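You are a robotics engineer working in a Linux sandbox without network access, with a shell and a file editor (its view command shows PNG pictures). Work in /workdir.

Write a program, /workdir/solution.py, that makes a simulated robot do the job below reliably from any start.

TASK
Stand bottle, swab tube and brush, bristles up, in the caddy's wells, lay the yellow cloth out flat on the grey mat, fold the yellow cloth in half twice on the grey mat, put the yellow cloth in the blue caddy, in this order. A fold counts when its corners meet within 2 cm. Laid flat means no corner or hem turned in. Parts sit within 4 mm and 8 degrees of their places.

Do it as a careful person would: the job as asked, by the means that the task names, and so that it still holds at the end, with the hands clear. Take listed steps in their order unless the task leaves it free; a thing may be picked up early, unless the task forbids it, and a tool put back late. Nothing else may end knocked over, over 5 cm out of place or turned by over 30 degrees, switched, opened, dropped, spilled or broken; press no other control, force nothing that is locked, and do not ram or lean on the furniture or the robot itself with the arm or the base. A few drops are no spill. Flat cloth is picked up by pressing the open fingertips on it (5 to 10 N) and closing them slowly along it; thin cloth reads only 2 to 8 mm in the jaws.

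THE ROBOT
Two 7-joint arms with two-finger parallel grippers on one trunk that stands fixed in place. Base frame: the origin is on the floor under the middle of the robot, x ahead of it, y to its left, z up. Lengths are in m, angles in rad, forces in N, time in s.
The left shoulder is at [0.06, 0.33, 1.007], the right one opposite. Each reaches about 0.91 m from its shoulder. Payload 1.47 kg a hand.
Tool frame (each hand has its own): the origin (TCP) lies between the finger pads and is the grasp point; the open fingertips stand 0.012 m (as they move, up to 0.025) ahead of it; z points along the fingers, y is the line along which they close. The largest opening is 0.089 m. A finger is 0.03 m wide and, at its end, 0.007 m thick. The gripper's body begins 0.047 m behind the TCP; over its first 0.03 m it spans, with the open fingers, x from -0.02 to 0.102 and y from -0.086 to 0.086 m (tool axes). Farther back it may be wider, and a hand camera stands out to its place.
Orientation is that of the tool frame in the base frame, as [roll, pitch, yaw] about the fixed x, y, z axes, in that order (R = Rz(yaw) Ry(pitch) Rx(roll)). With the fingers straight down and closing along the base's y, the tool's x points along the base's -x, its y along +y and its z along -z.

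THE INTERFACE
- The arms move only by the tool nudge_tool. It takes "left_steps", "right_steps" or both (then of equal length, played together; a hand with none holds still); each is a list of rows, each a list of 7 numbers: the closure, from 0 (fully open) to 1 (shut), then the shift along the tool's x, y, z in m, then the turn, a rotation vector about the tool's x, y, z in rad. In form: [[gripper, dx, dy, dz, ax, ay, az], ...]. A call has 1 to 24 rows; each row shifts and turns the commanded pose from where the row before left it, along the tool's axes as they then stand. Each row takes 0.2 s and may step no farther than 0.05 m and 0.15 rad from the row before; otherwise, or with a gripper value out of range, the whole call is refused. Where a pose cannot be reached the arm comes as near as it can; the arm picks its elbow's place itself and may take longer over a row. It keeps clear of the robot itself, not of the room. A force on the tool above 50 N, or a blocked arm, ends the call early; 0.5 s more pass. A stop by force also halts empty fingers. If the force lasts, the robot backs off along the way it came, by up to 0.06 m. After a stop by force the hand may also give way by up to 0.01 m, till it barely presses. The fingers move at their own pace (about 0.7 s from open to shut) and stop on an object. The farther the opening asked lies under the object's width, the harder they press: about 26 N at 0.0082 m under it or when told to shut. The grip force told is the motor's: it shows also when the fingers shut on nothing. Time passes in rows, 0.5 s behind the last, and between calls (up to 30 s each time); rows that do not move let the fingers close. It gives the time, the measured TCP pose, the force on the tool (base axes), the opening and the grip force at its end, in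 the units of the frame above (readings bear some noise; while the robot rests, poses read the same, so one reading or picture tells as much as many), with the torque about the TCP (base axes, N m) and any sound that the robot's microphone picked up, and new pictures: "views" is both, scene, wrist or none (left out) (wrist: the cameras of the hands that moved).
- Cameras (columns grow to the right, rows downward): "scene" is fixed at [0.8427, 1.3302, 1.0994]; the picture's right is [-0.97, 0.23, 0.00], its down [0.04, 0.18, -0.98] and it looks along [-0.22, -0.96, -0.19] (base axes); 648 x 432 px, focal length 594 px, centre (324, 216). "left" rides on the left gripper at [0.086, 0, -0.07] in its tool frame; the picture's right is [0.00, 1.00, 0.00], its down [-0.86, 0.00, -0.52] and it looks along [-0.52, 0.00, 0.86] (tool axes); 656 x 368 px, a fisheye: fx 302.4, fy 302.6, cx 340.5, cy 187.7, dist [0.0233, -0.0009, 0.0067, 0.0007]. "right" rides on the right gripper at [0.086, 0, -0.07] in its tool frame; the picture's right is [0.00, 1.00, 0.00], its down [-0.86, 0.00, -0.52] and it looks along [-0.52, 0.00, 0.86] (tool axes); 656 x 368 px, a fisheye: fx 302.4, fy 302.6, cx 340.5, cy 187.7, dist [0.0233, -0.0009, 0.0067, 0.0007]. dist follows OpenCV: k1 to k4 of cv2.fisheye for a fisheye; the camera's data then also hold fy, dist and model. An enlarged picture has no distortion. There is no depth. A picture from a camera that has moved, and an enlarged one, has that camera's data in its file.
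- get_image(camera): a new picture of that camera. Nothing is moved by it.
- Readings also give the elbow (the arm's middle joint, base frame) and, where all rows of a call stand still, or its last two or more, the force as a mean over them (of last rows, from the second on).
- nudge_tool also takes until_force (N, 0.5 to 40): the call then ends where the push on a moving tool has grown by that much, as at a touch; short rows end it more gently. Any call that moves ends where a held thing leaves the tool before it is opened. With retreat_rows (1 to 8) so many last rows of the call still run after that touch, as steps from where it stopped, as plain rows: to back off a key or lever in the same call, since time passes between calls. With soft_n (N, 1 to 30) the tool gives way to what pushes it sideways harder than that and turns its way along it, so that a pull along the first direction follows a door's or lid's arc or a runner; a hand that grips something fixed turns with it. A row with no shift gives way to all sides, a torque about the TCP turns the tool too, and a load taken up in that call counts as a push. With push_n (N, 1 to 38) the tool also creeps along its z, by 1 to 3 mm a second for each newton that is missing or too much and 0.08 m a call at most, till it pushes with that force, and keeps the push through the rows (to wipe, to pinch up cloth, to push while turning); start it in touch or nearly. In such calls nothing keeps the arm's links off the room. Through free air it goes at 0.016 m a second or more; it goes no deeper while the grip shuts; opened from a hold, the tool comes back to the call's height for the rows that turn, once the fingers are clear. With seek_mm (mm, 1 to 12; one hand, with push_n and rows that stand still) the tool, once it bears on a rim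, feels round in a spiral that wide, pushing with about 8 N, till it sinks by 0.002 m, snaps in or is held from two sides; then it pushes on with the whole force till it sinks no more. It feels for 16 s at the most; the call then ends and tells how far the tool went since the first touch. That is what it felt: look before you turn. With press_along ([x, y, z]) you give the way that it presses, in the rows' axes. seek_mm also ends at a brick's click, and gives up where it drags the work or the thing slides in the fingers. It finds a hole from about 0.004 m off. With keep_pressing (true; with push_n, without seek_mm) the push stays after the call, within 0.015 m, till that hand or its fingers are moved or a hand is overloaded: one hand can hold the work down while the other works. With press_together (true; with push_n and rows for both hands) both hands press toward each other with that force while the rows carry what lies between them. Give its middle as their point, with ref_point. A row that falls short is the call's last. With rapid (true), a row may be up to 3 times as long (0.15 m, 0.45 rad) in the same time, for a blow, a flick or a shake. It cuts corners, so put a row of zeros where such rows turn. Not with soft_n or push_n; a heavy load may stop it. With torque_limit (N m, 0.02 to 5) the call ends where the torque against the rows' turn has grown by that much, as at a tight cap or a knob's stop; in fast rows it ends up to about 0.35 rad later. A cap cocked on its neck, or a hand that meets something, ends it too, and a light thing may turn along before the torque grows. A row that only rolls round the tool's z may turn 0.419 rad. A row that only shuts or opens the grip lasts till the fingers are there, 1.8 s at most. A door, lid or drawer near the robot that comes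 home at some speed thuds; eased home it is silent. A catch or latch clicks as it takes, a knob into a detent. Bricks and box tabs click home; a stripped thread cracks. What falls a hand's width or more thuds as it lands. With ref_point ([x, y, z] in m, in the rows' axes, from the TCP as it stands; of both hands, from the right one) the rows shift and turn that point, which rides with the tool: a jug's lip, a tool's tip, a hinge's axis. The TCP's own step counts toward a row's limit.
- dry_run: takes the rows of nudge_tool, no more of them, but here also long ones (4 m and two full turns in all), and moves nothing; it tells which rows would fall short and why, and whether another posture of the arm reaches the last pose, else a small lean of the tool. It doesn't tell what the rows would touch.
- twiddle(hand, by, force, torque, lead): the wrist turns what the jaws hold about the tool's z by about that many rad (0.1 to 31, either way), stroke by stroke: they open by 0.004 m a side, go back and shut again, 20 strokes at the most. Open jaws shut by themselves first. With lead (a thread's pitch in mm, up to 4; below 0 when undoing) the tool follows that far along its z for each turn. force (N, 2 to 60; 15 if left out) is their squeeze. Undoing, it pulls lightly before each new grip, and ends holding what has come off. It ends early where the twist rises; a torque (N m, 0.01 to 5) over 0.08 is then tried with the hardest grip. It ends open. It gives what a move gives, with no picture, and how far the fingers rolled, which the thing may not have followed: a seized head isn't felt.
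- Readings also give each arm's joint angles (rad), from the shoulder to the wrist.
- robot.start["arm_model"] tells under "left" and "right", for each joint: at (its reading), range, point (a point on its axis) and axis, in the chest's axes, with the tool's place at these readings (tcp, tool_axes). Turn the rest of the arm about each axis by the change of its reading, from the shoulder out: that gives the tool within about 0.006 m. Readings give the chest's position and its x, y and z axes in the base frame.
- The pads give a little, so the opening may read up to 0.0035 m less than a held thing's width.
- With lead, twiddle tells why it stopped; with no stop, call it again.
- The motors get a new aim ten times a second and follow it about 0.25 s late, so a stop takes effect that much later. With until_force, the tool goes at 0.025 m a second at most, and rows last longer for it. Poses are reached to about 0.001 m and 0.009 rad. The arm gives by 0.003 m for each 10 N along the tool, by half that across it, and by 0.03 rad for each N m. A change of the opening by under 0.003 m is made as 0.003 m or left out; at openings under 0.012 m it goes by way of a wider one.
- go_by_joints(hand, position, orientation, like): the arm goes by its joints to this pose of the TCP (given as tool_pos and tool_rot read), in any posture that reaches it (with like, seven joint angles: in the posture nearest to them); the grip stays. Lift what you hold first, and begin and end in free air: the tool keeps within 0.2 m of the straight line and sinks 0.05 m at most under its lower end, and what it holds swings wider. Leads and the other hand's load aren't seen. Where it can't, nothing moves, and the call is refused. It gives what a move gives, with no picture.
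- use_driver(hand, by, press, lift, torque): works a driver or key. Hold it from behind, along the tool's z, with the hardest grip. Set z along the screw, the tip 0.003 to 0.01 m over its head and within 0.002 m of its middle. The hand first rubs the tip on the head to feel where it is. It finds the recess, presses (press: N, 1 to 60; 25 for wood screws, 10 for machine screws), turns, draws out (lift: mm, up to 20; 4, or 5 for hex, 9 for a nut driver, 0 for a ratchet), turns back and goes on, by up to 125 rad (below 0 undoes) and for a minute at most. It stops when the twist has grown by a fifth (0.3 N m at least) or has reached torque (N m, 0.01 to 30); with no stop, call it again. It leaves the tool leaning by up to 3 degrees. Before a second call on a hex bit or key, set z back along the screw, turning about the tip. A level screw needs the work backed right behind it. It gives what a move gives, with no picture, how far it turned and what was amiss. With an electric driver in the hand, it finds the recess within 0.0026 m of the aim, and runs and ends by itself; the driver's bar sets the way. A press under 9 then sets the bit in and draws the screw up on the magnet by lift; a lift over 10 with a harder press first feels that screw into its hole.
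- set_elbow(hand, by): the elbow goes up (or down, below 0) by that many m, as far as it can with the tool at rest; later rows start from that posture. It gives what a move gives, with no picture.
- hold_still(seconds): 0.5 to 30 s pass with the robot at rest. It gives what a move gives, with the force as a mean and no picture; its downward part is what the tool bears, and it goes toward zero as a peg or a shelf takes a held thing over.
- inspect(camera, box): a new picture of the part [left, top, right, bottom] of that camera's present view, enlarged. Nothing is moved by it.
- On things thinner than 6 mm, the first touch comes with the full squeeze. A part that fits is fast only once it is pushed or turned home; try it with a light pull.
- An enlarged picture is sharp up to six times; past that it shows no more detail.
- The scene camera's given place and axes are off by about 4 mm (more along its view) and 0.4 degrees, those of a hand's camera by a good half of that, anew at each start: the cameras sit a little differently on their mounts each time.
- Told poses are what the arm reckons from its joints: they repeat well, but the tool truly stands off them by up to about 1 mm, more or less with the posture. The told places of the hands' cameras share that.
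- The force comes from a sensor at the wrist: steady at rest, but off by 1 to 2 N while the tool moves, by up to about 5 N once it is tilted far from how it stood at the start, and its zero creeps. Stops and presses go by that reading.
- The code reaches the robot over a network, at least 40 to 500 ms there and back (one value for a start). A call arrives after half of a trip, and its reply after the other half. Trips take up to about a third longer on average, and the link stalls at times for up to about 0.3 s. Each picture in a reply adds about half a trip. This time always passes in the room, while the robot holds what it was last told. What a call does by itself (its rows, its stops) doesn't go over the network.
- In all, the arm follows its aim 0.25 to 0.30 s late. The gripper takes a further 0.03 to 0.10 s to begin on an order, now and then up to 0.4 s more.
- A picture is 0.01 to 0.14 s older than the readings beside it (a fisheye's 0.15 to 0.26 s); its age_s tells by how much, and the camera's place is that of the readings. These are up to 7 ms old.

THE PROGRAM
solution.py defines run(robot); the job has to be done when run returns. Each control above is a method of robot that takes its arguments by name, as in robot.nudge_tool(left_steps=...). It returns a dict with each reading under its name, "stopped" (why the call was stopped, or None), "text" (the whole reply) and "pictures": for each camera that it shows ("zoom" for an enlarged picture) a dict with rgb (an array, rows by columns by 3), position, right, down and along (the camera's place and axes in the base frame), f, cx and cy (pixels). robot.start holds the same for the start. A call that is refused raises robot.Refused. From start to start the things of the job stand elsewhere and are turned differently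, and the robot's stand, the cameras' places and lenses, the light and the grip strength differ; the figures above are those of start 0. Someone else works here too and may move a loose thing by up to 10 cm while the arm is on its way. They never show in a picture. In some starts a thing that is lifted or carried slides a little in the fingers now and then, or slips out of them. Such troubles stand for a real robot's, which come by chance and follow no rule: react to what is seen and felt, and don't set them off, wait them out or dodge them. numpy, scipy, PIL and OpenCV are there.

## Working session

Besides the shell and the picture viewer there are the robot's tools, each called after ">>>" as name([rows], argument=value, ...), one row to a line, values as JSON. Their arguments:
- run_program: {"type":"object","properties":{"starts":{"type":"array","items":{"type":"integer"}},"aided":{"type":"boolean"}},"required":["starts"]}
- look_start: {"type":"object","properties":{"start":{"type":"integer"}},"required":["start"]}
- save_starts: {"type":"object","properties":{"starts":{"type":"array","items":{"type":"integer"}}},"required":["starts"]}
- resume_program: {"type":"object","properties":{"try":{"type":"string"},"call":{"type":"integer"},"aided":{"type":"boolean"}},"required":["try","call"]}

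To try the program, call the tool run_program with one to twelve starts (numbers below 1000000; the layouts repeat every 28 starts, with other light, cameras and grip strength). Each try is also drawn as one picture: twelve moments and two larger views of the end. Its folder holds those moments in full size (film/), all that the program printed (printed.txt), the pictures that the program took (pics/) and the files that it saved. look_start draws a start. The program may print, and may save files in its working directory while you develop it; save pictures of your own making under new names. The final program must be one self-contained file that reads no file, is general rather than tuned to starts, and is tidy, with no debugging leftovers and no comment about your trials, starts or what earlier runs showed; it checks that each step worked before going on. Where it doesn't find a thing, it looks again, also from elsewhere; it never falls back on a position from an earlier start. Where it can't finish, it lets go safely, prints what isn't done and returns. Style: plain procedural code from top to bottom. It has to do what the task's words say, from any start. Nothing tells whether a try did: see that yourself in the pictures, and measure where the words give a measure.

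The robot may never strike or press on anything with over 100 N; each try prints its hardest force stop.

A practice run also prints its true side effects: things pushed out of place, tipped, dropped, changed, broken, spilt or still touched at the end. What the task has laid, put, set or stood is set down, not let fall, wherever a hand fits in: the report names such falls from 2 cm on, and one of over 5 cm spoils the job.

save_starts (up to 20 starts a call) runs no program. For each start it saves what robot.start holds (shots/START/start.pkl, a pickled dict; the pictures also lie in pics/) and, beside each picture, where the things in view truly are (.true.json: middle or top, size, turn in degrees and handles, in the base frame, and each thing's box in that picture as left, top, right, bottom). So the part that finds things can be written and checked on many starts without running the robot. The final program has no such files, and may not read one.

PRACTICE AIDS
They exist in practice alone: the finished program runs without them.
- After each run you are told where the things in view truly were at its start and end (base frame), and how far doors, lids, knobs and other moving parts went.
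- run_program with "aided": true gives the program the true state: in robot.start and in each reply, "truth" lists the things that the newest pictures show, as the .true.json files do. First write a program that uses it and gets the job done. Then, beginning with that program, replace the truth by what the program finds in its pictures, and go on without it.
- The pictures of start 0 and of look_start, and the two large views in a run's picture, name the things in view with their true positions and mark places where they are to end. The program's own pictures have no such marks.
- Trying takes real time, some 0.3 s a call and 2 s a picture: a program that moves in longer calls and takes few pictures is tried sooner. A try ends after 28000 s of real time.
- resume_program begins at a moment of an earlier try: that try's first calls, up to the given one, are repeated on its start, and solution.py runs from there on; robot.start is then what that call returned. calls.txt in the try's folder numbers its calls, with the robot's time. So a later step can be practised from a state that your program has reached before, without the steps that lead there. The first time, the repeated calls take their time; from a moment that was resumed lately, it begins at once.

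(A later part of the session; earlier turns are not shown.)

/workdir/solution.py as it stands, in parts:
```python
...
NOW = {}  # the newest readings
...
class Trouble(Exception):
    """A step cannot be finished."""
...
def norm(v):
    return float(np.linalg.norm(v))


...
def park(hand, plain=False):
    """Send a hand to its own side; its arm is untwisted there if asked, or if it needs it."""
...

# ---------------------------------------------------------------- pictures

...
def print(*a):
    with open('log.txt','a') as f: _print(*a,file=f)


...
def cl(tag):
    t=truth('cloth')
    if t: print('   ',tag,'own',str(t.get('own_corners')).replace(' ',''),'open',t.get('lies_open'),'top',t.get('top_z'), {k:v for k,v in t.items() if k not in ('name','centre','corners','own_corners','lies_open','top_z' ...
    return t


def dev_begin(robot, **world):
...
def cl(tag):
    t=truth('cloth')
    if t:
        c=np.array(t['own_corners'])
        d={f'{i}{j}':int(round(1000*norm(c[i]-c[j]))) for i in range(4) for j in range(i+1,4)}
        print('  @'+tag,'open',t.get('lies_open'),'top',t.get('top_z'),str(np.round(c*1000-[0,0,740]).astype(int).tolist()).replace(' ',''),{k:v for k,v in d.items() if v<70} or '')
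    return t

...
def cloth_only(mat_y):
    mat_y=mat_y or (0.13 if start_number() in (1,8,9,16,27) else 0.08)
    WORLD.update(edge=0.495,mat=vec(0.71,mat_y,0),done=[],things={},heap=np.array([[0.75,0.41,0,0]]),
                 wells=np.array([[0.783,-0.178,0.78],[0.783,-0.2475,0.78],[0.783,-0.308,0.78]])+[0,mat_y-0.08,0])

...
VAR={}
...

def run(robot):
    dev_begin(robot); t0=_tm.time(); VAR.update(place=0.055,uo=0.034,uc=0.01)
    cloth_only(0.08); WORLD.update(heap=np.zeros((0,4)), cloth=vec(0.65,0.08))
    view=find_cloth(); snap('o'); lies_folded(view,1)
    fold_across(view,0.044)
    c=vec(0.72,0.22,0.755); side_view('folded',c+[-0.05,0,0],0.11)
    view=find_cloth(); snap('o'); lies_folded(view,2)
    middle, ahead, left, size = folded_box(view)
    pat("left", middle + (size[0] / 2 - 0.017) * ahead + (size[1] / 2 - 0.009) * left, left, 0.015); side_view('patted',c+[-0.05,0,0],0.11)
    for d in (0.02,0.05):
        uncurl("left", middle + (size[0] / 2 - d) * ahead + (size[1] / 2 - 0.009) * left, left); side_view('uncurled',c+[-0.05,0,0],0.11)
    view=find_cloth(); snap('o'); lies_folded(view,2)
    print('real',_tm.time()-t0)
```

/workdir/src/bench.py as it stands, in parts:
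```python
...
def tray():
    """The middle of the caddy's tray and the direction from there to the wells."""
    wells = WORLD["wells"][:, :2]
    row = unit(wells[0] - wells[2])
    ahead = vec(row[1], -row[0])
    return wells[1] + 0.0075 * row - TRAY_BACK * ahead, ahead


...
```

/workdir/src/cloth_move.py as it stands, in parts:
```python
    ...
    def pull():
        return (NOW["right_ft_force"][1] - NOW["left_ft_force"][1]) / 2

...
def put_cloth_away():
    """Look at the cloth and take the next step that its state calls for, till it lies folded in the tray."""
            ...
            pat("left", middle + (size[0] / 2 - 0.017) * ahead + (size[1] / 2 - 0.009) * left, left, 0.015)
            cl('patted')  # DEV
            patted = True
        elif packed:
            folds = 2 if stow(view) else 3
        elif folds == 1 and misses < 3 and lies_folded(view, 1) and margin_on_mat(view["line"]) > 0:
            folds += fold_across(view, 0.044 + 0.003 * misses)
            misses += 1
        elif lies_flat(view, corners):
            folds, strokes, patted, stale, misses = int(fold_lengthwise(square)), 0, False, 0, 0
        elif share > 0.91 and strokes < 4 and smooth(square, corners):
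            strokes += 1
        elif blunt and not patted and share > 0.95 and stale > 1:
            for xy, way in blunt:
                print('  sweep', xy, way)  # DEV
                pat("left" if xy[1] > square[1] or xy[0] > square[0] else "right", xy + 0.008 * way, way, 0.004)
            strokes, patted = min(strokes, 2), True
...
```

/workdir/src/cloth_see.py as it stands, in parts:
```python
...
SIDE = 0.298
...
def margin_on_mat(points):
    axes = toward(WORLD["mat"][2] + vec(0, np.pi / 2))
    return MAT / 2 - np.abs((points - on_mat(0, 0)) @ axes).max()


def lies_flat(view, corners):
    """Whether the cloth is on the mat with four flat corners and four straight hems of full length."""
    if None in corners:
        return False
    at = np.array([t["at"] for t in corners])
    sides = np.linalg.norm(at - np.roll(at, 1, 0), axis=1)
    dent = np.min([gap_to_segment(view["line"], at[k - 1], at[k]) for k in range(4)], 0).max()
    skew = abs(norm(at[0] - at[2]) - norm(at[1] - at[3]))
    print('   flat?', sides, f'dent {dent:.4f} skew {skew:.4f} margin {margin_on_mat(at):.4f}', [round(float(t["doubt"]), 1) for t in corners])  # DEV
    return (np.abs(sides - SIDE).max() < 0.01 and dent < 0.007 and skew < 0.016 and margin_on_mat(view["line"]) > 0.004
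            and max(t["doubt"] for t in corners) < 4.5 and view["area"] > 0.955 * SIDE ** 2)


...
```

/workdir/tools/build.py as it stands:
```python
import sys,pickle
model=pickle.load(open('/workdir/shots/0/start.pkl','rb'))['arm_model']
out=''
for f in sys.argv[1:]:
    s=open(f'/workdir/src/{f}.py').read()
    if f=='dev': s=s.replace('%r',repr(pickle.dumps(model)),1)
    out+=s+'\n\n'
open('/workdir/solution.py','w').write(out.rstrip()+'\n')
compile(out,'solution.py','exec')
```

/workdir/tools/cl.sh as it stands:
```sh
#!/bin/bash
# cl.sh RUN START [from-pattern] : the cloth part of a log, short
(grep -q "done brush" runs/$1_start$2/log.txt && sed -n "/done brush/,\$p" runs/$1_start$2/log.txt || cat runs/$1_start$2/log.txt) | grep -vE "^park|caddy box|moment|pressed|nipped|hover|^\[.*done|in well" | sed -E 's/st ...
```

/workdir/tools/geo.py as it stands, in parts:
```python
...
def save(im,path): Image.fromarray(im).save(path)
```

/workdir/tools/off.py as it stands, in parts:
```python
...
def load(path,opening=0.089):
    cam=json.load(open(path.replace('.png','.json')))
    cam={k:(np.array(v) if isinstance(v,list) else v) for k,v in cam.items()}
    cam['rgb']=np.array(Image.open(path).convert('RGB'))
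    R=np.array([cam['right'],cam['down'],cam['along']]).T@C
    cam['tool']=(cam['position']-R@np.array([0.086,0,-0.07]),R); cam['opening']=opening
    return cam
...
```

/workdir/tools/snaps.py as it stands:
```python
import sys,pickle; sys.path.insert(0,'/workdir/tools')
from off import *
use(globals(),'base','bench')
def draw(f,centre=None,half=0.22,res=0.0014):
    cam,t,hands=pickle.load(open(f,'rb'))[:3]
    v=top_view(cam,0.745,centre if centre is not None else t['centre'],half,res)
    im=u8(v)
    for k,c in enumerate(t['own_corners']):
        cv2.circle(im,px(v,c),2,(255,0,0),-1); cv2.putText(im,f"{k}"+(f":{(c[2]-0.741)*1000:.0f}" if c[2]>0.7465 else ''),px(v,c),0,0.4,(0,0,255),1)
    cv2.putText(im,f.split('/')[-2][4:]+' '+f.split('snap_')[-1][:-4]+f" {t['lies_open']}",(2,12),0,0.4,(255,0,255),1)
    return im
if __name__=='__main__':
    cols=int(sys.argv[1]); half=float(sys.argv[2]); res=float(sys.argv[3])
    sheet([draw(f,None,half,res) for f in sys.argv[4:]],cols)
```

```bash
cd /workdir; python3 - <<'EOF'
import pickle,numpy as np,re
T={}
for n in (3,5,13,15,19,21,31,33,41,43,47,49):
    s=pickle.load(open(f'shots/{n}/start.pkl','rb'))
    T[n]=np.round(np.hstack([s['pictures'][c]['rgb'].mean((0,1)) for c in ('scene','left')]),1).tolist()
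s=open('src/cloth_see.py').read()
s=s.replace('''def lies_flat(view, corners):
    """Whether the cloth is on the mat with four flat corners and four straight hems of full length."""''','''def lies_flat(view, corners, ease):
    """Whether the cloth is on the mat with four flat corners and four straight hems of full length; ease widens the limits."""''')
s=s.replace('''np.abs(sides - SIDE).max() < 0.01 and dent < 0.007 and skew < 0.016 and margin_on_mat(view["line"]) > 0.004
            and max(t["doubt"] for t in corners) < 4.5 and''','''np.abs(sides - SIDE).max() < 0.01 * ease and dent < 0.007 * ease and skew < 0.016 * ease and margin_on_mat(view["line"]) > 0.004
            and max(t["doubt"] for t in corners) < 4.5 * ease and''')
open('src/cloth_see.py','w').write(s)
s=open('src/cloth_move.py').read()
s=s.replace("elif lies_flat(view, corners):","elif lies_flat(view, corners, min(1 + 0.06 * strokes + 0.15 * max(stale - 1, 0), 1.65)):")
open('src/cloth_move.py','w').write(s)
open('src/c31.py','w').write('''def run(robot):
    dev_begin(robot); t0=_tm.time()
    T=%r
    v=np.hstack([robot.start['pictures'][c]['rgb'].mean((0,1)) for c in ('scene','left')]); n=min(T,key=lambda k:norm(T[k]-v))
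    cloth_only(0); VAR.update(limit=330,tease=n<28,place=0.055 if n in (3,13,19,33,43,49) else 0.048); print(n,VAR)
    park('left',True); park('right',True)
    try:
        put_cloth_away()
    except Trouble as e:
        print('TROUBLE',e)
    cl('end'); print('real',_tm.time()-t0,NOW['time'])

_one,_two,_smooth=spread_by_one,spread_by_two,smooth
def spread_by_one(view):
    if NOW['time']>VAR['limit']-130: raise Trouble('dev limit')
    return _one(view)
def spread_by_two(view):
    if NOW['time']>VAR['limit']-90: raise Trouble('dev limit')
    return _two(view)
def smooth(*a):
    if NOW['time']>VAR['limit']: raise Trouble('dev limit')
    return _smooth(*a)
''' % T)
EOF
python3 tools/build.py base bench items cloth_see cloth_move dev cdev c31; python3 -m pyflakes solution.py 2>&1 | grep -v redefin | head
```

```text
python3.13: No module named pyflakes
```

>>> run_program(starts=[3,5,13,15,19,21,31,33,41,43,47,49], aided=true)

```text
start 3: the program ran to its end; ended at 305 s after 135 calls; force stops 0; side effects: none; picture: runs/083_start3/film.png
truly, at the start (base frame, m): flux cleaner bottle middle [0.563, 0.304, 0.79], turned -87.0 degrees; swab tube middle [0.536, 0.381, 0.784], turned -85.0 degrees; flux brush middle [0.551, 0.483, 0.747], turned 177.0 degrees; yellow cloth middle [0.779, 0.399, 0.758], its own corners [[0.813, 0.425, 0.741], [0.849, 0.359, 0.76], [0.834, 0.333, 0.768], [0.655, 0.467, 0.741]], 29% lying open; grey mat top [0.71, 0.08, 0.742], turned -90.0 degrees; blue caddy top [0.647, -0.24, 0.744], turned -90.0 degrees; blue caddy middle [0.675, -0.24, 0.76], turned -90.0 degrees
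truly, at the end (base frame, m): flux cleaner bottle middle [0.563, 0.304, 0.79], turned -87.0 degrees; swab tube middle [0.536, 0.381, 0.784], turned -85.0 degrees; flux brush middle [0.551, 0.483, 0.747], turned 177.0 degrees; yellow cloth middle [0.636, -0.245, 0.75], its own corners [[0.696, -0.167, 0.747], [0.696, -0.162, 0.748], [0.7, -0.169, 0.75], [0.695, -0.168, 0.745]], 26% lying open; grey mat top [0.71, 0.08, 0.742], turned -90.0 degrees; blue caddy top [0.647, -0.24, 0.744], turned -90.0 degrees; blue caddy middle [0.675, -0.24, 0.76], turned -90.0 degrees

start 5: the program ran to its end; ended at 441 s after 210 calls; force stops 0; side effects: none; picture: runs/083_start5/film.png
truly, at the start (base frame, m): flux cleaner bottle middle [0.588, 0.319, 0.79], turned -92.0 degrees; swab tube middle [0.53, 0.367, 0.784], turned 91.0 degrees; flux brush middle [0.529, 0.479, 0.747], turned 174.0 degrees; yellow cloth middle [0.767, 0.403, 0.759], its own corners [[0.784, 0.443, 0.741], [0.841, 0.381, 0.757], [0.837, 0.345, 0.767], [0.653, 0.42, 0.741]], 29% lying open; grey mat top [0.71, 0.08, 0.742], turned -90.0 degrees; blue caddy top [0.647, -0.24, 0.744], turned -90.0 degrees; blue caddy middle [0.675, -0.24, 0.76], turned -90.0 degrees
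truly, at the end (base frame, m): flux cleaner bottle middle [0.588, 0.319, 0.79], turned -92.0 degrees; swab tube middle [0.53, 0.367, 0.784], turned 91.0 degrees; flux brush middle [0.529, 0.479, 0.747], turned 174.0 degrees; yellow cloth middle [0.642, 0.152, 0.747], its own corners [[0.712, 0.223, 0.754], [0.695, 0.205, 0.772], [0.705, 0.166, 0.762], [0.698, 0.216, 0.753]], 26% lying open; grey mat top [0.71, 0.08, 0.742], turned -90.0 degrees; blue caddy top [0.647, -0.24, 0.744], turned -90.0 degrees

start 13: the program ran to its end; ended at 298 s after 145 calls; force stops 0; side effects: none; picture: runs/083_start13/film.png
truly, at the start (base frame, m): flux cleaner bottle middle [0.569, 0.348, 0.79], turned -158.0 degrees; swab tube middle [0.678, 0.542, 0.784], turned 126.0 degrees; flux brush middle [0.57, 0.518, 0.747], turned -179.0 degrees; yellow cloth middle [0.772, 0.382, 0.758], its own corners [[0.809, 0.399, 0.741], [0.841, 0.312, 0.741], [0.821, 0.309, 0.755], [0.645, 0.448, 0.741]], 31% lying open; grey mat top [0.71, 0.08, 0.742], turned -90.0 degrees; blue caddy top [0.647, -0.24, 0.744], turned -90.0 degrees
truly, at the end (base frame, m): flux cleaner bottle middle [0.569, 0.348, 0.79], turned -158.0 degrees; swab tube middle [0.678, 0.542, 0.784], turned 126.0 degrees; flux brush middle [0.54, 0.525, 0.748], turned -11.0 degrees; yellow cloth middle [0.642, 0.153, 0.747], its own corners [[0.715, 0.225, 0.749], [0.709, 0.226, 0.751], [0.699, 0.219, 0.753], [0.713, 0.22, 0.746]], 26% lying open; grey mat top [0.71, 0.08, 0.742], turned -90.0 degrees; blue caddy top [0.647, -0.24, 0.744], turned -90.0 degrees

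start 15: the program ran to its end; ended at 333 s after 169 calls; force stops 0; side effects: none; picture: runs/083_start15/film.png
truly, at the start (base frame, m): flux cleaner bottle middle [0.559, 0.315, 0.79], turned -172.0 degrees; swab tube middle [0.637, 0.544, 0.784], turned -3.0 degrees; flux brush middle [0.547, 0.441, 0.747], turned 171.0 degrees; yellow cloth middle [0.788, 0.373, 0.755], its own corners [[0.828, 0.393, 0.741], [0.864, 0.334, 0.758], [0.84, 0.307, 0.767], [0.66, 0.429, 0.741]], 30% lying open; grey mat top [0.71, 0.08, 0.742], turned -90.0 degrees; blue caddy top [0.647, -0.24, 0.744], turned -90.0 degrees; blue caddy middle [0.675, -0.24, 0.76], turned -90.0 degrees
truly, at the end (base frame, m): flux cleaner bottle middle [0.559, 0.315, 0.79], turned -172.0 degrees; swab tube middle [0.637, 0.544, 0.784], turned -3.0 degrees; flux brush middle [0.547, 0.441, 0.747], turned 171.0 degrees; yellow cloth middle [0.685, 0.06, 0.744], its own corners [[0.822, -0.099, 0.743], [0.84, 0.195, 0.743], [0.55, 0.218, 0.746], [0.539, -0.067, 0.76]], 100% lying open; grey mat top [0.71, 0.08, 0.742], turned -90.0 degrees; blue caddy top [0.647, -0.24, 0.744], turned -90.0 degrees

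start 19: the program ran to its end; ended at 250 s after 116 calls; force stops 0; side effects: none; picture: runs/083_start19/film.png
truly, at the start (base frame, m): flux cleaner bottle middle [0.567, 0.319, 0.79], turned -39.0 degrees; swab tube middle [0.614, 0.52, 0.784], turned -151.0 degrees; flux brush middle [0.562, 0.501, 0.747], turned 175.0 degrees; yellow cloth middle [0.752, 0.379, 0.758], its own corners [[0.773, 0.412, 0.741], [0.834, 0.347, 0.742], [0.796, 0.315, 0.759], [0.623, 0.445, 0.741]], 31% lying open; grey mat top [0.71, 0.08, 0.742], turned -90.0 degrees; blue caddy top [0.647, -0.24, 0.744], turned -90.0 degrees; blue caddy middle [0.675, -0.24, 0.76], turned -90.0 degrees
truly, at the end (base frame, m): flux cleaner bottle middle [0.567, 0.319, 0.79], turned -39.0 degrees; swab tube middle [0.614, 0.52, 0.784], turned -151.0 degrees; flux brush middle [0.53, 0.517, 0.747], turned 160.0 degrees; yellow cloth middle [0.643, 0.149, 0.747], its own corners [[0.711, 0.223, 0.75], [0.708, 0.217, 0.761], [0.702, 0.16, 0.772], [0.712, 0.222, 0.746]], 26% lying open; grey mat top [0.71, 0.08, 0.742], turned -90.0 degrees; blue caddy top [0.647, -0.24, 0.744], turned -90.0 degrees

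start 21: the program ran to its end; ended at 260 s after 112 calls; force stops 0; side effects: none; picture: runs/083_start21/film.png
truly, at the start (base frame, m): flux cleaner bottle middle [0.544, 0.303, 0.79], turned -148.0 degrees; swab tube middle [0.524, 0.404, 0.784], turned 0.0 degrees; flux brush middle [0.562, 0.514, 0.747], turned -175.0 degrees; yellow cloth middle [0.754, 0.369, 0.758], its own corners [[0.78, 0.403, 0.741], [0.832, 0.339, 0.753], [0.798, 0.313, 0.786], [0.642, 0.447, 0.741]], 27% lying open; grey mat top [0.71, 0.08, 0.742], turned -90.0 degrees; blue caddy top [0.647, -0.24, 0.744], turned -90.0 degrees
truly, at the end (base frame, m): flux cleaner bottle middle [0.544, 0.303, 0.79], turned -148.0 degrees; swab tube middle [0.524, 0.404, 0.784], turned 0.0 degrees; flux brush middle [0.562, 0.514, 0.747], turned -175.0 degrees; yellow cloth middle [0.736, 0.061, 0.743], its own corners [[0.884, 0.209, 0.743], [0.87, -0.071, 0.743], [0.591, -0.083, 0.743], [0.593, 0.207, 0.75]], 100% lying open; grey mat top [0.71, 0.08, 0.742], turned -90.0 degrees; blue caddy top [0.647, -0.24, 0.744], turned -90.0 degrees

start 31: the program ran to its end; ended at 370 s after 177 calls; force stops 0; side effects: none; picture: runs/083_start31/film.png
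truly, at the start (base frame, m): flux cleaner bottle middle [0.563, 0.304, 0.79], turned -87.0 degrees; swab tube middle [0.536, 0.381, 0.784], turned -85.0 degrees; flux brush middle [0.551, 0.483, 0.747], turned 177.0 degrees; yellow cloth middle [0.779, 0.399, 0.758], its own corners [[0.813, 0.425, 0.741], [0.849, 0.359, 0.76], [0.834, 0.333, 0.768], [0.655, 0.467, 0.741]], 29% lying open; grey mat top [0.71, 0.08, 0.742], turned -90.0 degrees; blue caddy top [0.647, -0.24, 0.744], turned -90.0 degrees
truly, at the end (base frame, m): flux cleaner bottle middle [0.563, 0.304, 0.79], turned -87.0 degrees; swab tube middle [0.536, 0.381, 0.784], turned -85.0 degrees; flux brush middle [0.551, 0.483, 0.747], turned 177.0 degrees; yellow cloth middle [0.644, 0.156, 0.748], its own corners [[0.715, 0.221, 0.751], [0.698, 0.193, 0.768], [0.711, 0.171, 0.758], [0.711, 0.219, 0.748]], 25% lying open; grey mat top [0.71, 0.08, 0.742], turned -90.0 degrees; blue caddy top [0.647, -0.24, 0.744], turned -90.0 degrees

start 33: the program ran to its end; ended at 341 s after 174 calls; force stops 0; side effects: none; picture: runs/083_start33/film.png
truly, at the start (base frame, m): flux cleaner bottle middle [0.588, 0.319, 0.79], turned -92.0 degrees; swab tube middle [0.53, 0.367, 0.784], turned 91.0 degrees; flux brush middle [0.529, 0.479, 0.747], turned 174.0 degrees; yellow cloth middle [0.767, 0.403, 0.759], its own corners [[0.784, 0.443, 0.741], [0.841, 0.381, 0.757], [0.837, 0.345, 0.767], [0.653, 0.42, 0.741]], 29% lying open; grey mat top [0.71, 0.08, 0.742], turned -90.0 degrees; blue caddy top [0.647, -0.24, 0.744], turned -90.0 degrees; blue caddy middle [0.675, -0.24, 0.76], turned -90.0 degrees
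truly, at the end (base frame, m): flux cleaner bottle middle [0.588, 0.319, 0.79], turned -92.0 degrees; swab tube middle [0.53, 0.367, 0.784], turned 91.0 degrees; flux brush middle [0.529, 0.479, 0.747], turned 174.0 degrees; yellow cloth middle [0.7, 0.079, 0.743], its own corners [[0.832, 0.236, 0.743], [0.849, -0.047, 0.751], [0.561, -0.079, 0.743], [0.573, 0.181, 0.744]], 100% lying open; grey mat top [0.71, 0.08, 0.742], turned -90.0 degrees; blue caddy top [0.647, -0.24, 0.744], turned -90.0 degrees

start 41: the program ran to its end; ended at 257 s after 109 calls; force stops 0; side effects: none; picture: runs/083_start41/film.png
truly, at the start (base frame, m): flux cleaner bottle middle [0.569, 0.348, 0.79], turned -158.0 degrees; swab tube middle [0.678, 0.542, 0.784], turned 126.0 degrees; flux brush middle [0.57, 0.518, 0.747], turned -179.0 degrees; yellow cloth middle [0.772, 0.382, 0.758], its own corners [[0.809, 0.399, 0.741], [0.841, 0.312, 0.741], [0.821, 0.309, 0.755], [0.645, 0.448, 0.741]], 31% lying open; grey mat top [0.71, 0.08, 0.742], turned -90.0 degrees; blue caddy top [0.647, -0.24, 0.744], turned -90.0 degrees; blue caddy middle [0.675, -0.24, 0.76], turned -90.0 degrees
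truly, at the end (base frame, m): flux cleaner bottle middle [0.569, 0.348, 0.79], turned -158.0 degrees; swab tube middle [0.678, 0.542, 0.784], turned 126.0 degrees; flux brush middle [0.57, 0.518, 0.747], turned -179.0 degrees; yellow cloth middle [0.706, 0.094, 0.751], its own corners [[0.777, -0.031, 0.744], [0.671, 0.231, 0.762], [0.562, 0.081, 0.751], [0.841, 0.153, 0.743]], 48% lying open; grey mat top [0.71, 0.08, 0.742], turned -90.0 degrees; blue caddy top [0.647, -0.24, 0.744], turned -90.0 degrees

start 43: the program ran to its end; ended at 237 s after 112 calls; force stops 0; side effects: none; picture: runs/083_start43/film.png
truly, at the start (base frame, m): flux cleaner bottle middle [0.559, 0.315, 0.79], turned -172.0 degrees; swab tube middle [0.637, 0.544, 0.784], turned -3.0 degrees; flux brush middle [0.547, 0.441, 0.747], turned 171.0 degrees; yellow cloth middle [0.788, 0.373, 0.755], its own corners [[0.828, 0.393, 0.741], [0.864, 0.334, 0.758], [0.84, 0.307, 0.767], [0.66, 0.429, 0.741]], 30% lying open; grey mat top [0.71, 0.08, 0.742], turned -90.0 degrees; blue caddy top [0.647, -0.24, 0.744], turned -90.0 degrees; blue caddy middle [0.675, -0.24, 0.76], turned -90.0 degrees
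truly, at the end (base frame, m): flux cleaner bottle middle [0.559, 0.315, 0.79], turned -172.0 degrees; swab tube middle [0.637, 0.544, 0.784], turned -3.0 degrees; flux brush middle [0.547, 0.441, 0.747], turned 171.0 degrees; yellow cloth middle [0.757, 0.135, 0.753], its own corners [[0.674, 0.19, 0.76], [0.703, 0.171, 0.746], [0.797, 0.034, 0.75], [0.74, 0.017, 0.743]], 35% lying open; grey mat top [0.71, 0.08, 0.742], turned -90.0 degrees; blue caddy top [0.647, -0.24, 0.744], turned -90.0 degrees

start 47: the program ran to its end; ended at 248 s after 107 calls; force stops 0; side effects: none; picture: runs/083_start47/film.png
truly, at the start (base frame, m): flux cleaner bottle middle [0.567, 0.319, 0.79], turned -39.0 degrees; swab tube middle [0.614, 0.52, 0.784], turned -151.0 degrees; flux brush middle [0.562, 0.501, 0.747], turned 175.0 degrees; yellow cloth middle [0.752, 0.379, 0.758], its own corners [[0.773, 0.412, 0.741], [0.834, 0.347, 0.742], [0.796, 0.315, 0.759], [0.623, 0.445, 0.741]], 31% lying open; grey mat top [0.71, 0.08, 0.742], turned -90.0 degrees; blue caddy top [0.647, -0.24, 0.744], turned -90.0 degrees; blue caddy middle [0.675, -0.24, 0.76], turned -90.0 degrees
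truly, at the end (base frame, m): flux cleaner bottle middle [0.567, 0.319, 0.79], turned -39.0 degrees; swab tube middle [0.614, 0.52, 0.784], turned -151.0 degrees; flux brush middle [0.562, 0.501, 0.747], turned 175.0 degrees; yellow cloth middle [0.641, 0.151, 0.747], its own corners [[0.712, 0.224, 0.753], [0.701, 0.198, 0.777], [0.704, 0.165, 0.763], [0.709, 0.221, 0.749]], 25% lying open; grey mat top [0.71, 0.08, 0.742], turned -90.0 degrees; blue caddy top [0.647, -0.24, 0.744], turned -90.0 degrees

start 49: the program ran to its end; ended at 335 s after 157 calls; force stops 0; side effects: none; picture: runs/083_start49/film.png
truly, at the start (base frame, m): flux cleaner bottle middle [0.544, 0.303, 0.79], turned -148.0 degrees; swab tube middle [0.524, 0.404, 0.784], turned 0.0 degrees; flux brush middle [0.562, 0.514, 0.747], turned -175.0 degrees; yellow cloth middle [0.754, 0.369, 0.758], its own corners [[0.78, 0.403, 0.741], [0.832, 0.339, 0.753], [0.798, 0.313, 0.786], [0.642, 0.447, 0.741]], 27% lying open; grey mat top [0.71, 0.08, 0.742], turned -90.0 degrees; blue caddy top [0.647, -0.24, 0.744], turned -90.0 degrees
truly, at the end (base frame, m): flux cleaner bottle middle [0.544, 0.303, 0.79], turned -148.0 degrees; swab tube middle [0.524, 0.404, 0.784], turned 0.0 degrees; flux brush middle [0.562, 0.514, 0.747], turned -175.0 degrees; yellow cloth middle [0.734, 0.059, 0.743], its own corners [[0.876, 0.21, 0.745], [0.863, -0.066, 0.743], [0.599, -0.091, 0.744], [0.583, 0.194, 0.743]], 99% lying open; grey mat top [0.71, 0.08, 0.742], turned -90.0 degrees; blue caddy top [0.647, -0.24, 0.744], turned -90.0 degrees
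```

```bash
cd /workdir; cat > tools/sq.sh <<'EOF'
#!/bin/bash
# sq.sh RUN STARTS... : one line per start
r=$1; shift
for n in "$@"; do echo "== $n: $(bash tools/cl.sh $r $n 170 | grep -E 'LOOK|pair|span|strokes|TROUBLE|Stopped|pinched|gathered|first|ridge|raised l|FAILED|sweep|@patted|@in tray' | sed -E 's/LOOK folds ([0-9]) area 0?/A\1/; s/ t=[0-9]*//; s/pair \[[^]]*\] \[[^]]*\]/PAIR/; s/strokes.*/S/; s/ pull.*//; s/first \[[^]]*\]/first/; s/pinched (.)[a-z]* 0?(\.[0-9]*) 0?(\.[0-9]*).*/\1\2w\3/; s/gathered (.).*/G\1/; s/.*ridge.*/F1/; s/.*raised l.*w=([.0-9]*)\|.*w=([.0-9]*).*/F2 \1 \2/; s/.*DRAW FAILED.*/LOST/; s/sweep.*/sweep/; s/@patted.*/pat/; s/@in tray.*/tray/; s/^ *//' | tr '\n' '|' | cut -c1-520)"; done
EOF
bash tools/sq.sh 083 3 5 13 15 19 21 31 33 41 43 47 49; for n in 3 5 13 19 31 47; do echo "-- $n"; bash tools/cl.sh 083 $n 150 | sed -n '/ridge/,$p' | grep -E "@..o|@raised|@down|@folded|@patted|folded\?" | uniq -f1 | sed 's/{.*//' ; done
```

```text
== 3: A0.291|first 3.0 1 c3:7|l.033w.002|r.033w.002|span 0.254|A0.968|S|A0.982|S|A0.984|F1|A1.495|F2 .008 .005|A2.250|pat|A2.247|tray|A2.241|
== 5: A0.290|first 2.3 1 c3:24|l.033w.002|Gr|r.033w.0|r.04w.002|span 0.227|A0.975|S|A0.989|S|A0.993|S|A0.994|S|A0.999|PAIR 0.8 1.0 True|r.033w.002|l.033w.001|span 0.241|A0.995|S|A0.998|S|A01.006|F1|A1.511|F2 .003 .006|A2.252|TROUBLE dev limit|
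== 13: A0.304|first 2.3 1 c3:1|l.033w.0|l.04w.002|r.033w.0|r.04w.002|span 0.251|A0.964|S|A0.972|S|A0.979|S|A0.978|F1|A1.494|F2 .003 .004|A2.248|TROUBLE dev limit|
== 15: A0.309|first 3.0 1 c3:8|l.033w.003|r.033w.002|span 0.248|A0.829|first 3.7 -1 c2:32|l.033w.002|r.033w.002|span 0.257|A0.737|PAIR 0.7 1.3 True|r.033w.002|l.033w.002|span 0.259|A0.994|S|A0.990|S|A0.992|S|A0.990|S|A0.989|sweep|A0.991|TROUBLE dev limit|
== 19: A0.297|first 1.5 1 c3:2|A0.382|first 2.0 1 c3:3|l.033w.002|r.033w.002|span 0.258|A0.986|S|A01.000|F1|A1.504|F2 .003 .006|A2.256|TROUBLE dev limit|
== 21: A0.257|first 3.4 1 c3:5|l.033w.002|Gr|r.033w.0|r.04w.002|span 0.232|A0.923|S|A0.953|S|A0.949|S|A0.957|S|A0.959|TROUBLE dev limit|
== 31: A0.287|first 2.9 1 c3:3|l.026w.002|r.033w.001|span 0.243|A0.977|S|A0.992|S|A0.996|S|A01.002|S|A0.997|PAIR 1.9 1.2 True|r.033w.001|l.033w.001|span 0.239|A0.984|S|A0.994|S|A01.004|F1|A1.507|F2 .005 .006|A2.240|TROUBLE dev limit|
== 33: A0.290|first 2.2 1 c3:20|l.026w.002|Gr|r.033w.001|span 0.230|A0.918|S|A0.949|S|A0.949|S|A0.958|S|A0.963|PAIR 1.6 0.8 True|r.033w.002|l.033w.0|l.04w.002|span 0.232|A0.998|S|A01.012|S|A01.009|S|A01.015|TROUBLE dev limit|
== 41: A0.304|first 1.9 1 c3:2|l.026w.002|r.033w.002|span 0.256|A0.836|first 0.6 1 c2:3|l.026w.0|l.033w.001|Gr|Gr|r.033w.002|span 0.257|LOST|A0.460|TROUBLE dev limit|
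== 43: A0.301|first 2.6 1 c3:7|l.026w.002|A0.504|first 0.8 -1 c1:3|l.026w.001|r.033w.001|span 0.257|LOST|A0.342|first 7.2 1 c2:73|l.026w.003|Gr|A0.349|TROUBLE dev limit|
== 47: A0.309|first 1.8 1 c3:3|l.026w.002|r.033w.002|span 0.255|A0.917|S|A0.967|S|A0.970|F1|A1.486|F2 .004 .005|A2.243|TROUBLE dev limit|
== 49: A0.258|first 3.5 1 c3:8|l.026w.002|Gr|r.033w.002|span 0.240|A0.923|S|A0.942|S|A0.953|S|A0.949|S|A0.957|PAIR 0.9 0.9 False|r.033w.002|l.033w.002|span 0.251|A0.947|S|A0.942|S|A0.948|S|A0.946|TROUBLE dev limit|
-- 3
 @08o [[713,229,9],[714,-68,10],[712,-71,4],[711,227,7]] 
 folded? 1 [.000 .002] 0.978 ruffle 0.020
 @raised [[714,224,9],[700,-48,11],[698,-42,5],[711,222,7]] 
 @down [[714,224,9],[705,155,50],[704,157,41],[711,222,7]] 
 @folded [[714,224,8],[710,229,11],[708,213,14],[712,222,6]] 
 folded? 2 [.003 .004] 0.949 ruffle 0.055
 @patted [[714,224,4],[712,229,5],[711,226,9],[712,222,3]] 
 folded? 2 [ 0.004 -.001] 0.976 ruffle 0.026
 @11o [[696,-167,7],[696,-162,8],[700,-169,10],[695,-168,5]] 
 folded? 2 [ .003 -.001] 0.954 ruffle 0.038
-- 5
 @18o [[711,229,18],[711,-62,10],[710,-65,3],[697,222,15]] 
 folded? 1 [0.004 .006] 0.973 ruffle 0.018
 @raised [[712,223,17],[691,-37,25],[705,-36,3],[698,216,14]] 
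 @down [[712,223,17],[693,171,51],[703,148,30],[698,216,14]] 
 @folded [[712,223,14],[695,205,32],[705,166,22],[698,216,13]] 
 folded? 2 [ .005 -0.001 ] 0.981 ruffle 0.219
-- 13
 @11o [[713,231,10],[713,-65,11],[709,-69,8],[711,226,8]] 
 folded? 1 [.000 .002] 0.973 ruffle 0.022
 @raised [[714,226,11],[692,-48,21],[685,-43,14],[713,222,8]] 
 @down [[714,224,11],[701,166,55],[688,144,39],[713,220,8]] 
 @folded [[715,225,9],[709,226,11],[699,219,13],[713,220,6]] 
 folded? 2 [.002 .001] 0.97 ruffle 0.089
-- 19
 @09o [[712,227,11],[714,-67,6],[711,-72,6],[712,225,8]] 
 folded? 1 [.003 .005] 0.969 ruffle 0.017
 @raised [[712,224,11],[701,-38,19],[694,-45,3],[712,222,8]] 
 @down [[711,223,11],[706,164,42],[686,139,35],[712,221,8]] 
 @folded [[711,223,10],[708,217,21],[702,160,32],[712,222,6]] 
 folded? 2 [0.004 0.001] 0.991 ruffle 0.138
-- 31
 @15o [[713,227,15],[708,-65,12],[709,-70,3],[707,224,12]] 
 folded? 1 [.004 0.005 ] 0.968 ruffle 0.019
 @raised [[716,220,14],[700,-35,11],[706,-38,3],[709,218,11]] 
 @down [[715,220,14],[704,159,40],[711,149,30],[709,218,11]] 
 @folded [[715,221,11],[698,193,28],[711,171,18],[711,219,8]] 
 folded? 2 [ 0.005 -0.006] 0.966 ruffle 0.160
-- 47
 @08o [[712,231,13],[715,-67,6],[712,-69,6],[708,226,10]] 
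 folded? 1 [0.001 0.001] 0.963 ruffle 0.024
 @raised [[713,225,13],[702,-39,17],[702,-39,3],[708,221,10]] 
 @down [[713,224,13],[703,162,49],[704,148,24],[708,220,10]] 
 @folded [[712,224,13],[701,198,37],[704,165,23],[709,221,9]] 
 folded? 2 [ .003 -0.005 ] 0.982 ruffle 0.151
```

```bash
cd /workdir; fs=""; for n in 5 13 19 31 47 3; do fs="$fs $(ls runs/083_start$n/snap_*o.pkl | tail -1)"; done; python3 tools/snaps.py 6 0.11 0.00092 $fs; cp out/t.jpg out/t2.jpg; fs="$(ls runs/083_start15/snap_*o.pkl | sed -n '2,4p;$p') $(ls runs/083_start21/snap_*o.pkl | sed -n '2p;$p') $(ls runs/083_start33/snap_*o.pkl | sed -n '2p;$p') $(ls runs/083_start49/snap_*o.pkl | sed -n '2p;$p') $(ls runs/083_start41/snap_*o.pkl | sed -n '2p') $(ls runs/083_start5/snap_*o.pkl | sed -n '2p')"; python3 tools/snaps.py 6 0.19 0.0016 $fs; cat > tools/stack.py <<'EOF'
from PIL import Image
a,b=Image.open('/workdir/out/t2.jpg'),Image.open('/workdir/out/t.jpg')
c=Image.new('RGB',(max(a.width,b.width),a.height+b.height)); c.paste(a,(0,0)); c.paste(b,(0,a.height)); c.save('/workdir/out/t.jpg',quality=88)
EOF
python3 tools/stack.py
```

```text
(no output)
```

View /workdir/out/t.jpg

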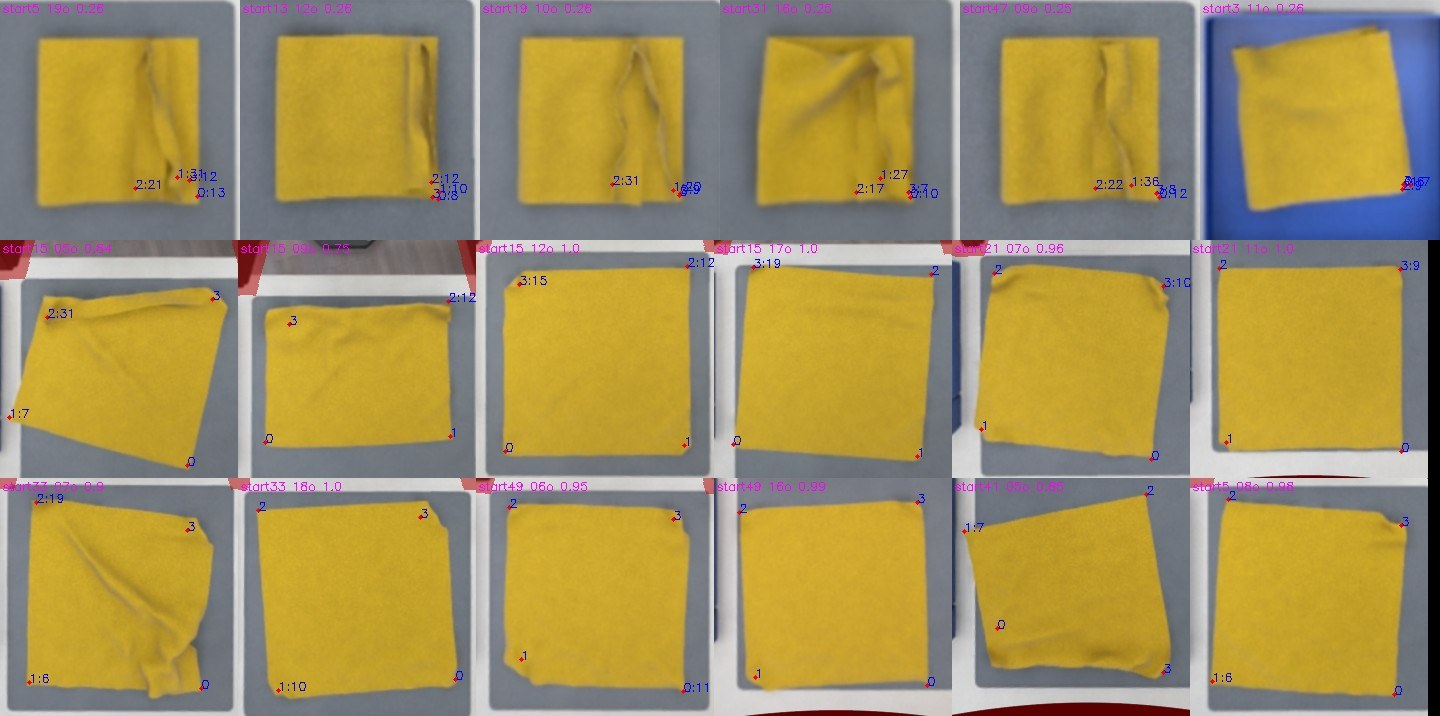

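```bash
cd /workdir; grep -h "gathered" runs/083_start{21,49,5,33}/log.txt; for n in 21 49; do bash tools/cl.sh 083 $n 150 | grep -E "strokes|flat\?" | head -6; done; cat tools/corner.py | head -12; python3 tools/snaps.py 6 0.21 0.00177 $(ls runs/083_start21/snap_*[ko].pkl | sed -n '1,4p') $(ls runs/083_start49/snap_*[ko].pkl | sed -n '2,3p') $(ls runs/083_start15/snap_*[kop].pkl | sed -n '1,4p') $(ls runs/083_start41/snap_*[ko].pkl | sed -n '2p') $(ls runs/083_start43/snap_*[ko].pkl | sed -n '2p')
```

```text
   gathered right [0.7428 0.0592] w 0.0067 c0:55
   gathered right [0.7691 0.061 ] w 0.0044 c0:102
   gathered right [0.7809 0.1047] w 0.0027 c0:91
   gathered right [0.7727 0.1024] w 0.0027 c0:89
 flat? [.270 .234 0.289 .280] dent .024 skew .004 margin -.007 [7.5, 5.4, 1.2, 6.9]
 strokes [([-26., 5.]), ([39., 19.]), ([ 3., 32.]), ([-14., 32.])]
 flat? [0.287 .293 .266 .282] dent .021 skew .010 margin -.012 [2.1, 5.4, 1.1, 2.1]
 strokes [([ 25., -11.]), ([30., -2.]), ([12., 31.]), ([-7., 3.])]
 flat? [.281 .275 .295 .282] dent .014 skew .011 margin .011 [1.3, 4.4, 1.4, 2.4]
 strokes [([ 2., -7.]), ([25., 1.]), ([11., 4.]), ([-4., 10.])]
 flat? [0.268 .245 .289 .282] dent .027 skew .030 margin .028 [4.2, 4.8, 2.8, 4.0]
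 strokes [([-11., -13.]), ([ 41., -15.]), ([12., -4.]), ([-2., 17.])]
 flat? [.276 .255 0.296 .283] dent .026 skew .017 margin .011 [2.8, 3.4, 0.9, 2.9]
 strokes [([-12., 0.]), ([30., 11.]), ([ 3., 13.]), ([-11., 22.])]
 flat? [0.293 0.267 .294 .291] dent .025 skew .014 margin .010 [1.1, 3.0, 1.3, 1.1]
 strokes [([-1., 2.]), ([30., 1.]), ([10., 5.]), ([3., 7.])]
import sys,pickle; sys.path.insert(0,'/workdir/tools')
from off import *
use(globals(),'base','bench')
k=int(sys.argv[1]); cols=int(sys.argv[2]); ims=[]
for f in sys.argv[3:]:
    cam,t,hands=pickle.load(open(f,'rb'))[:3]
    c=np.array(t['own_corners']); mid=np.array(t['centre'])
    v=top_view(cam,0.745,c[k,:2]+0.015*unit(mid[:2]-c[k,:2]),0.05,0.0004); im=u8(v)
    im=np.clip((im.astype(float)-60)*1.5,0,255).astype(np.uint8)
    cv2.circle(im,px(v,c[k]),2,(255,0,0),-1)
    ideal=c[(k+1)%4]+c[(k-1)%4]-c[(k+2)%4]
    cv2.putText(im,f.split('/')[-2][4:]+' '+f.split('snap_')[-1][:-4]+f" z{(c[k,2]-.74)*1000:.0f} d{1000*(0.4214-norm(c[k,:2]-c[(k+2)%4,:2])):.0f}",(2,12),0,0.4,(255,0,255),1); ims.append(im)
```

View /workdir/out/t.jpg

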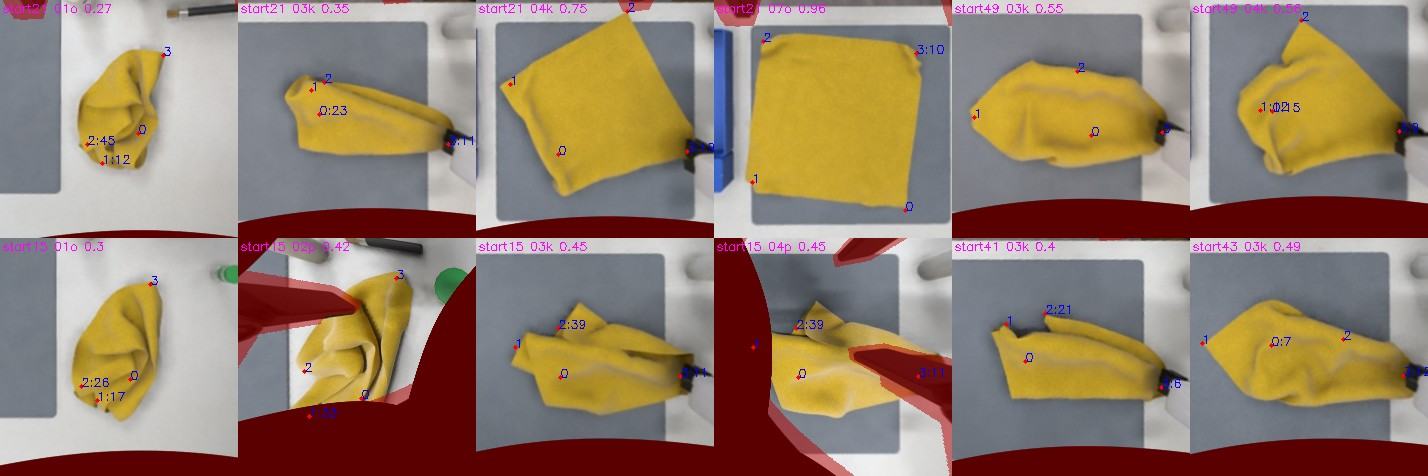

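```bash
cd /workdir; grep LOOK runs/083_start33/log.txt | head -4; grep get_image runs/083_start33/calls.txt | awk '{printf "%s:%s ", $1,$2}' | cut -c1-300; echo; grep -E "@(07|08|09)o" runs/083_start33/log.txt | cut -c1-150; grep LOOK runs/083_start49/log.txt | head -3; grep get_image runs/083_start49/calls.txt | awk '{printf "%s:%s ", $1,$2}' | cut -c1-200; grep -n "^BENCH\|^MAT\|^CADDY" src/*.py | grep -v old
```

```text
LOOK folds 0 area 0.290 t=11
LOOK folds 0 area 0.918 t=120
LOOK folds 0 area 0.949 t=142
LOOK folds 0 area 0.949 t=162
8:11.5 10:15.7 20:40.5 22:43.6 24:46.7 26:50.0 39:79.8 42:84.7 59:120.6 70:141.9 81:162.6 92:183.0 103:203.8 105:207.4 112:219.1 121:231.6 141:273.8 152:297.8 163:319.5 174:340.6 

  @07o open 0.9 top 0.768 [[856,208,3],[847,-66,7],[559,-55,20],[604,187,3]] 
  @08o open 0.93 top 0.767 [[855,208,3],[847,-66,7],[549,-57,4],[600,197,3]] 
  @09o open 0.94 top 0.766 [[856,208,3],[847,-66,7],[551,-57,5],[601,198,4]] 
LOOK folds 0 area 0.258 t=15
LOOK folds 0 area 0.923 t=116
LOOK folds 0 area 0.942 t=142
7:14.7 9:17.8 19:41.7 21:45.0 33:75.2 36:79.6 54:116.5 65:142.3 76:163.6 87:187.8 98:209.6 100:212.9 107:223.8 124:259.5 135:282.8 146:308.2 157:334.7 
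src/bench.py:7:CADDY = (0.272, 0.216)
src/bench.py:8:MAT = 0.356
src/bench.py:9:BENCH = (np.array([0.74, 0.1]), np.array([0.3, 0.66]))  # middle and half size of the region searched
```

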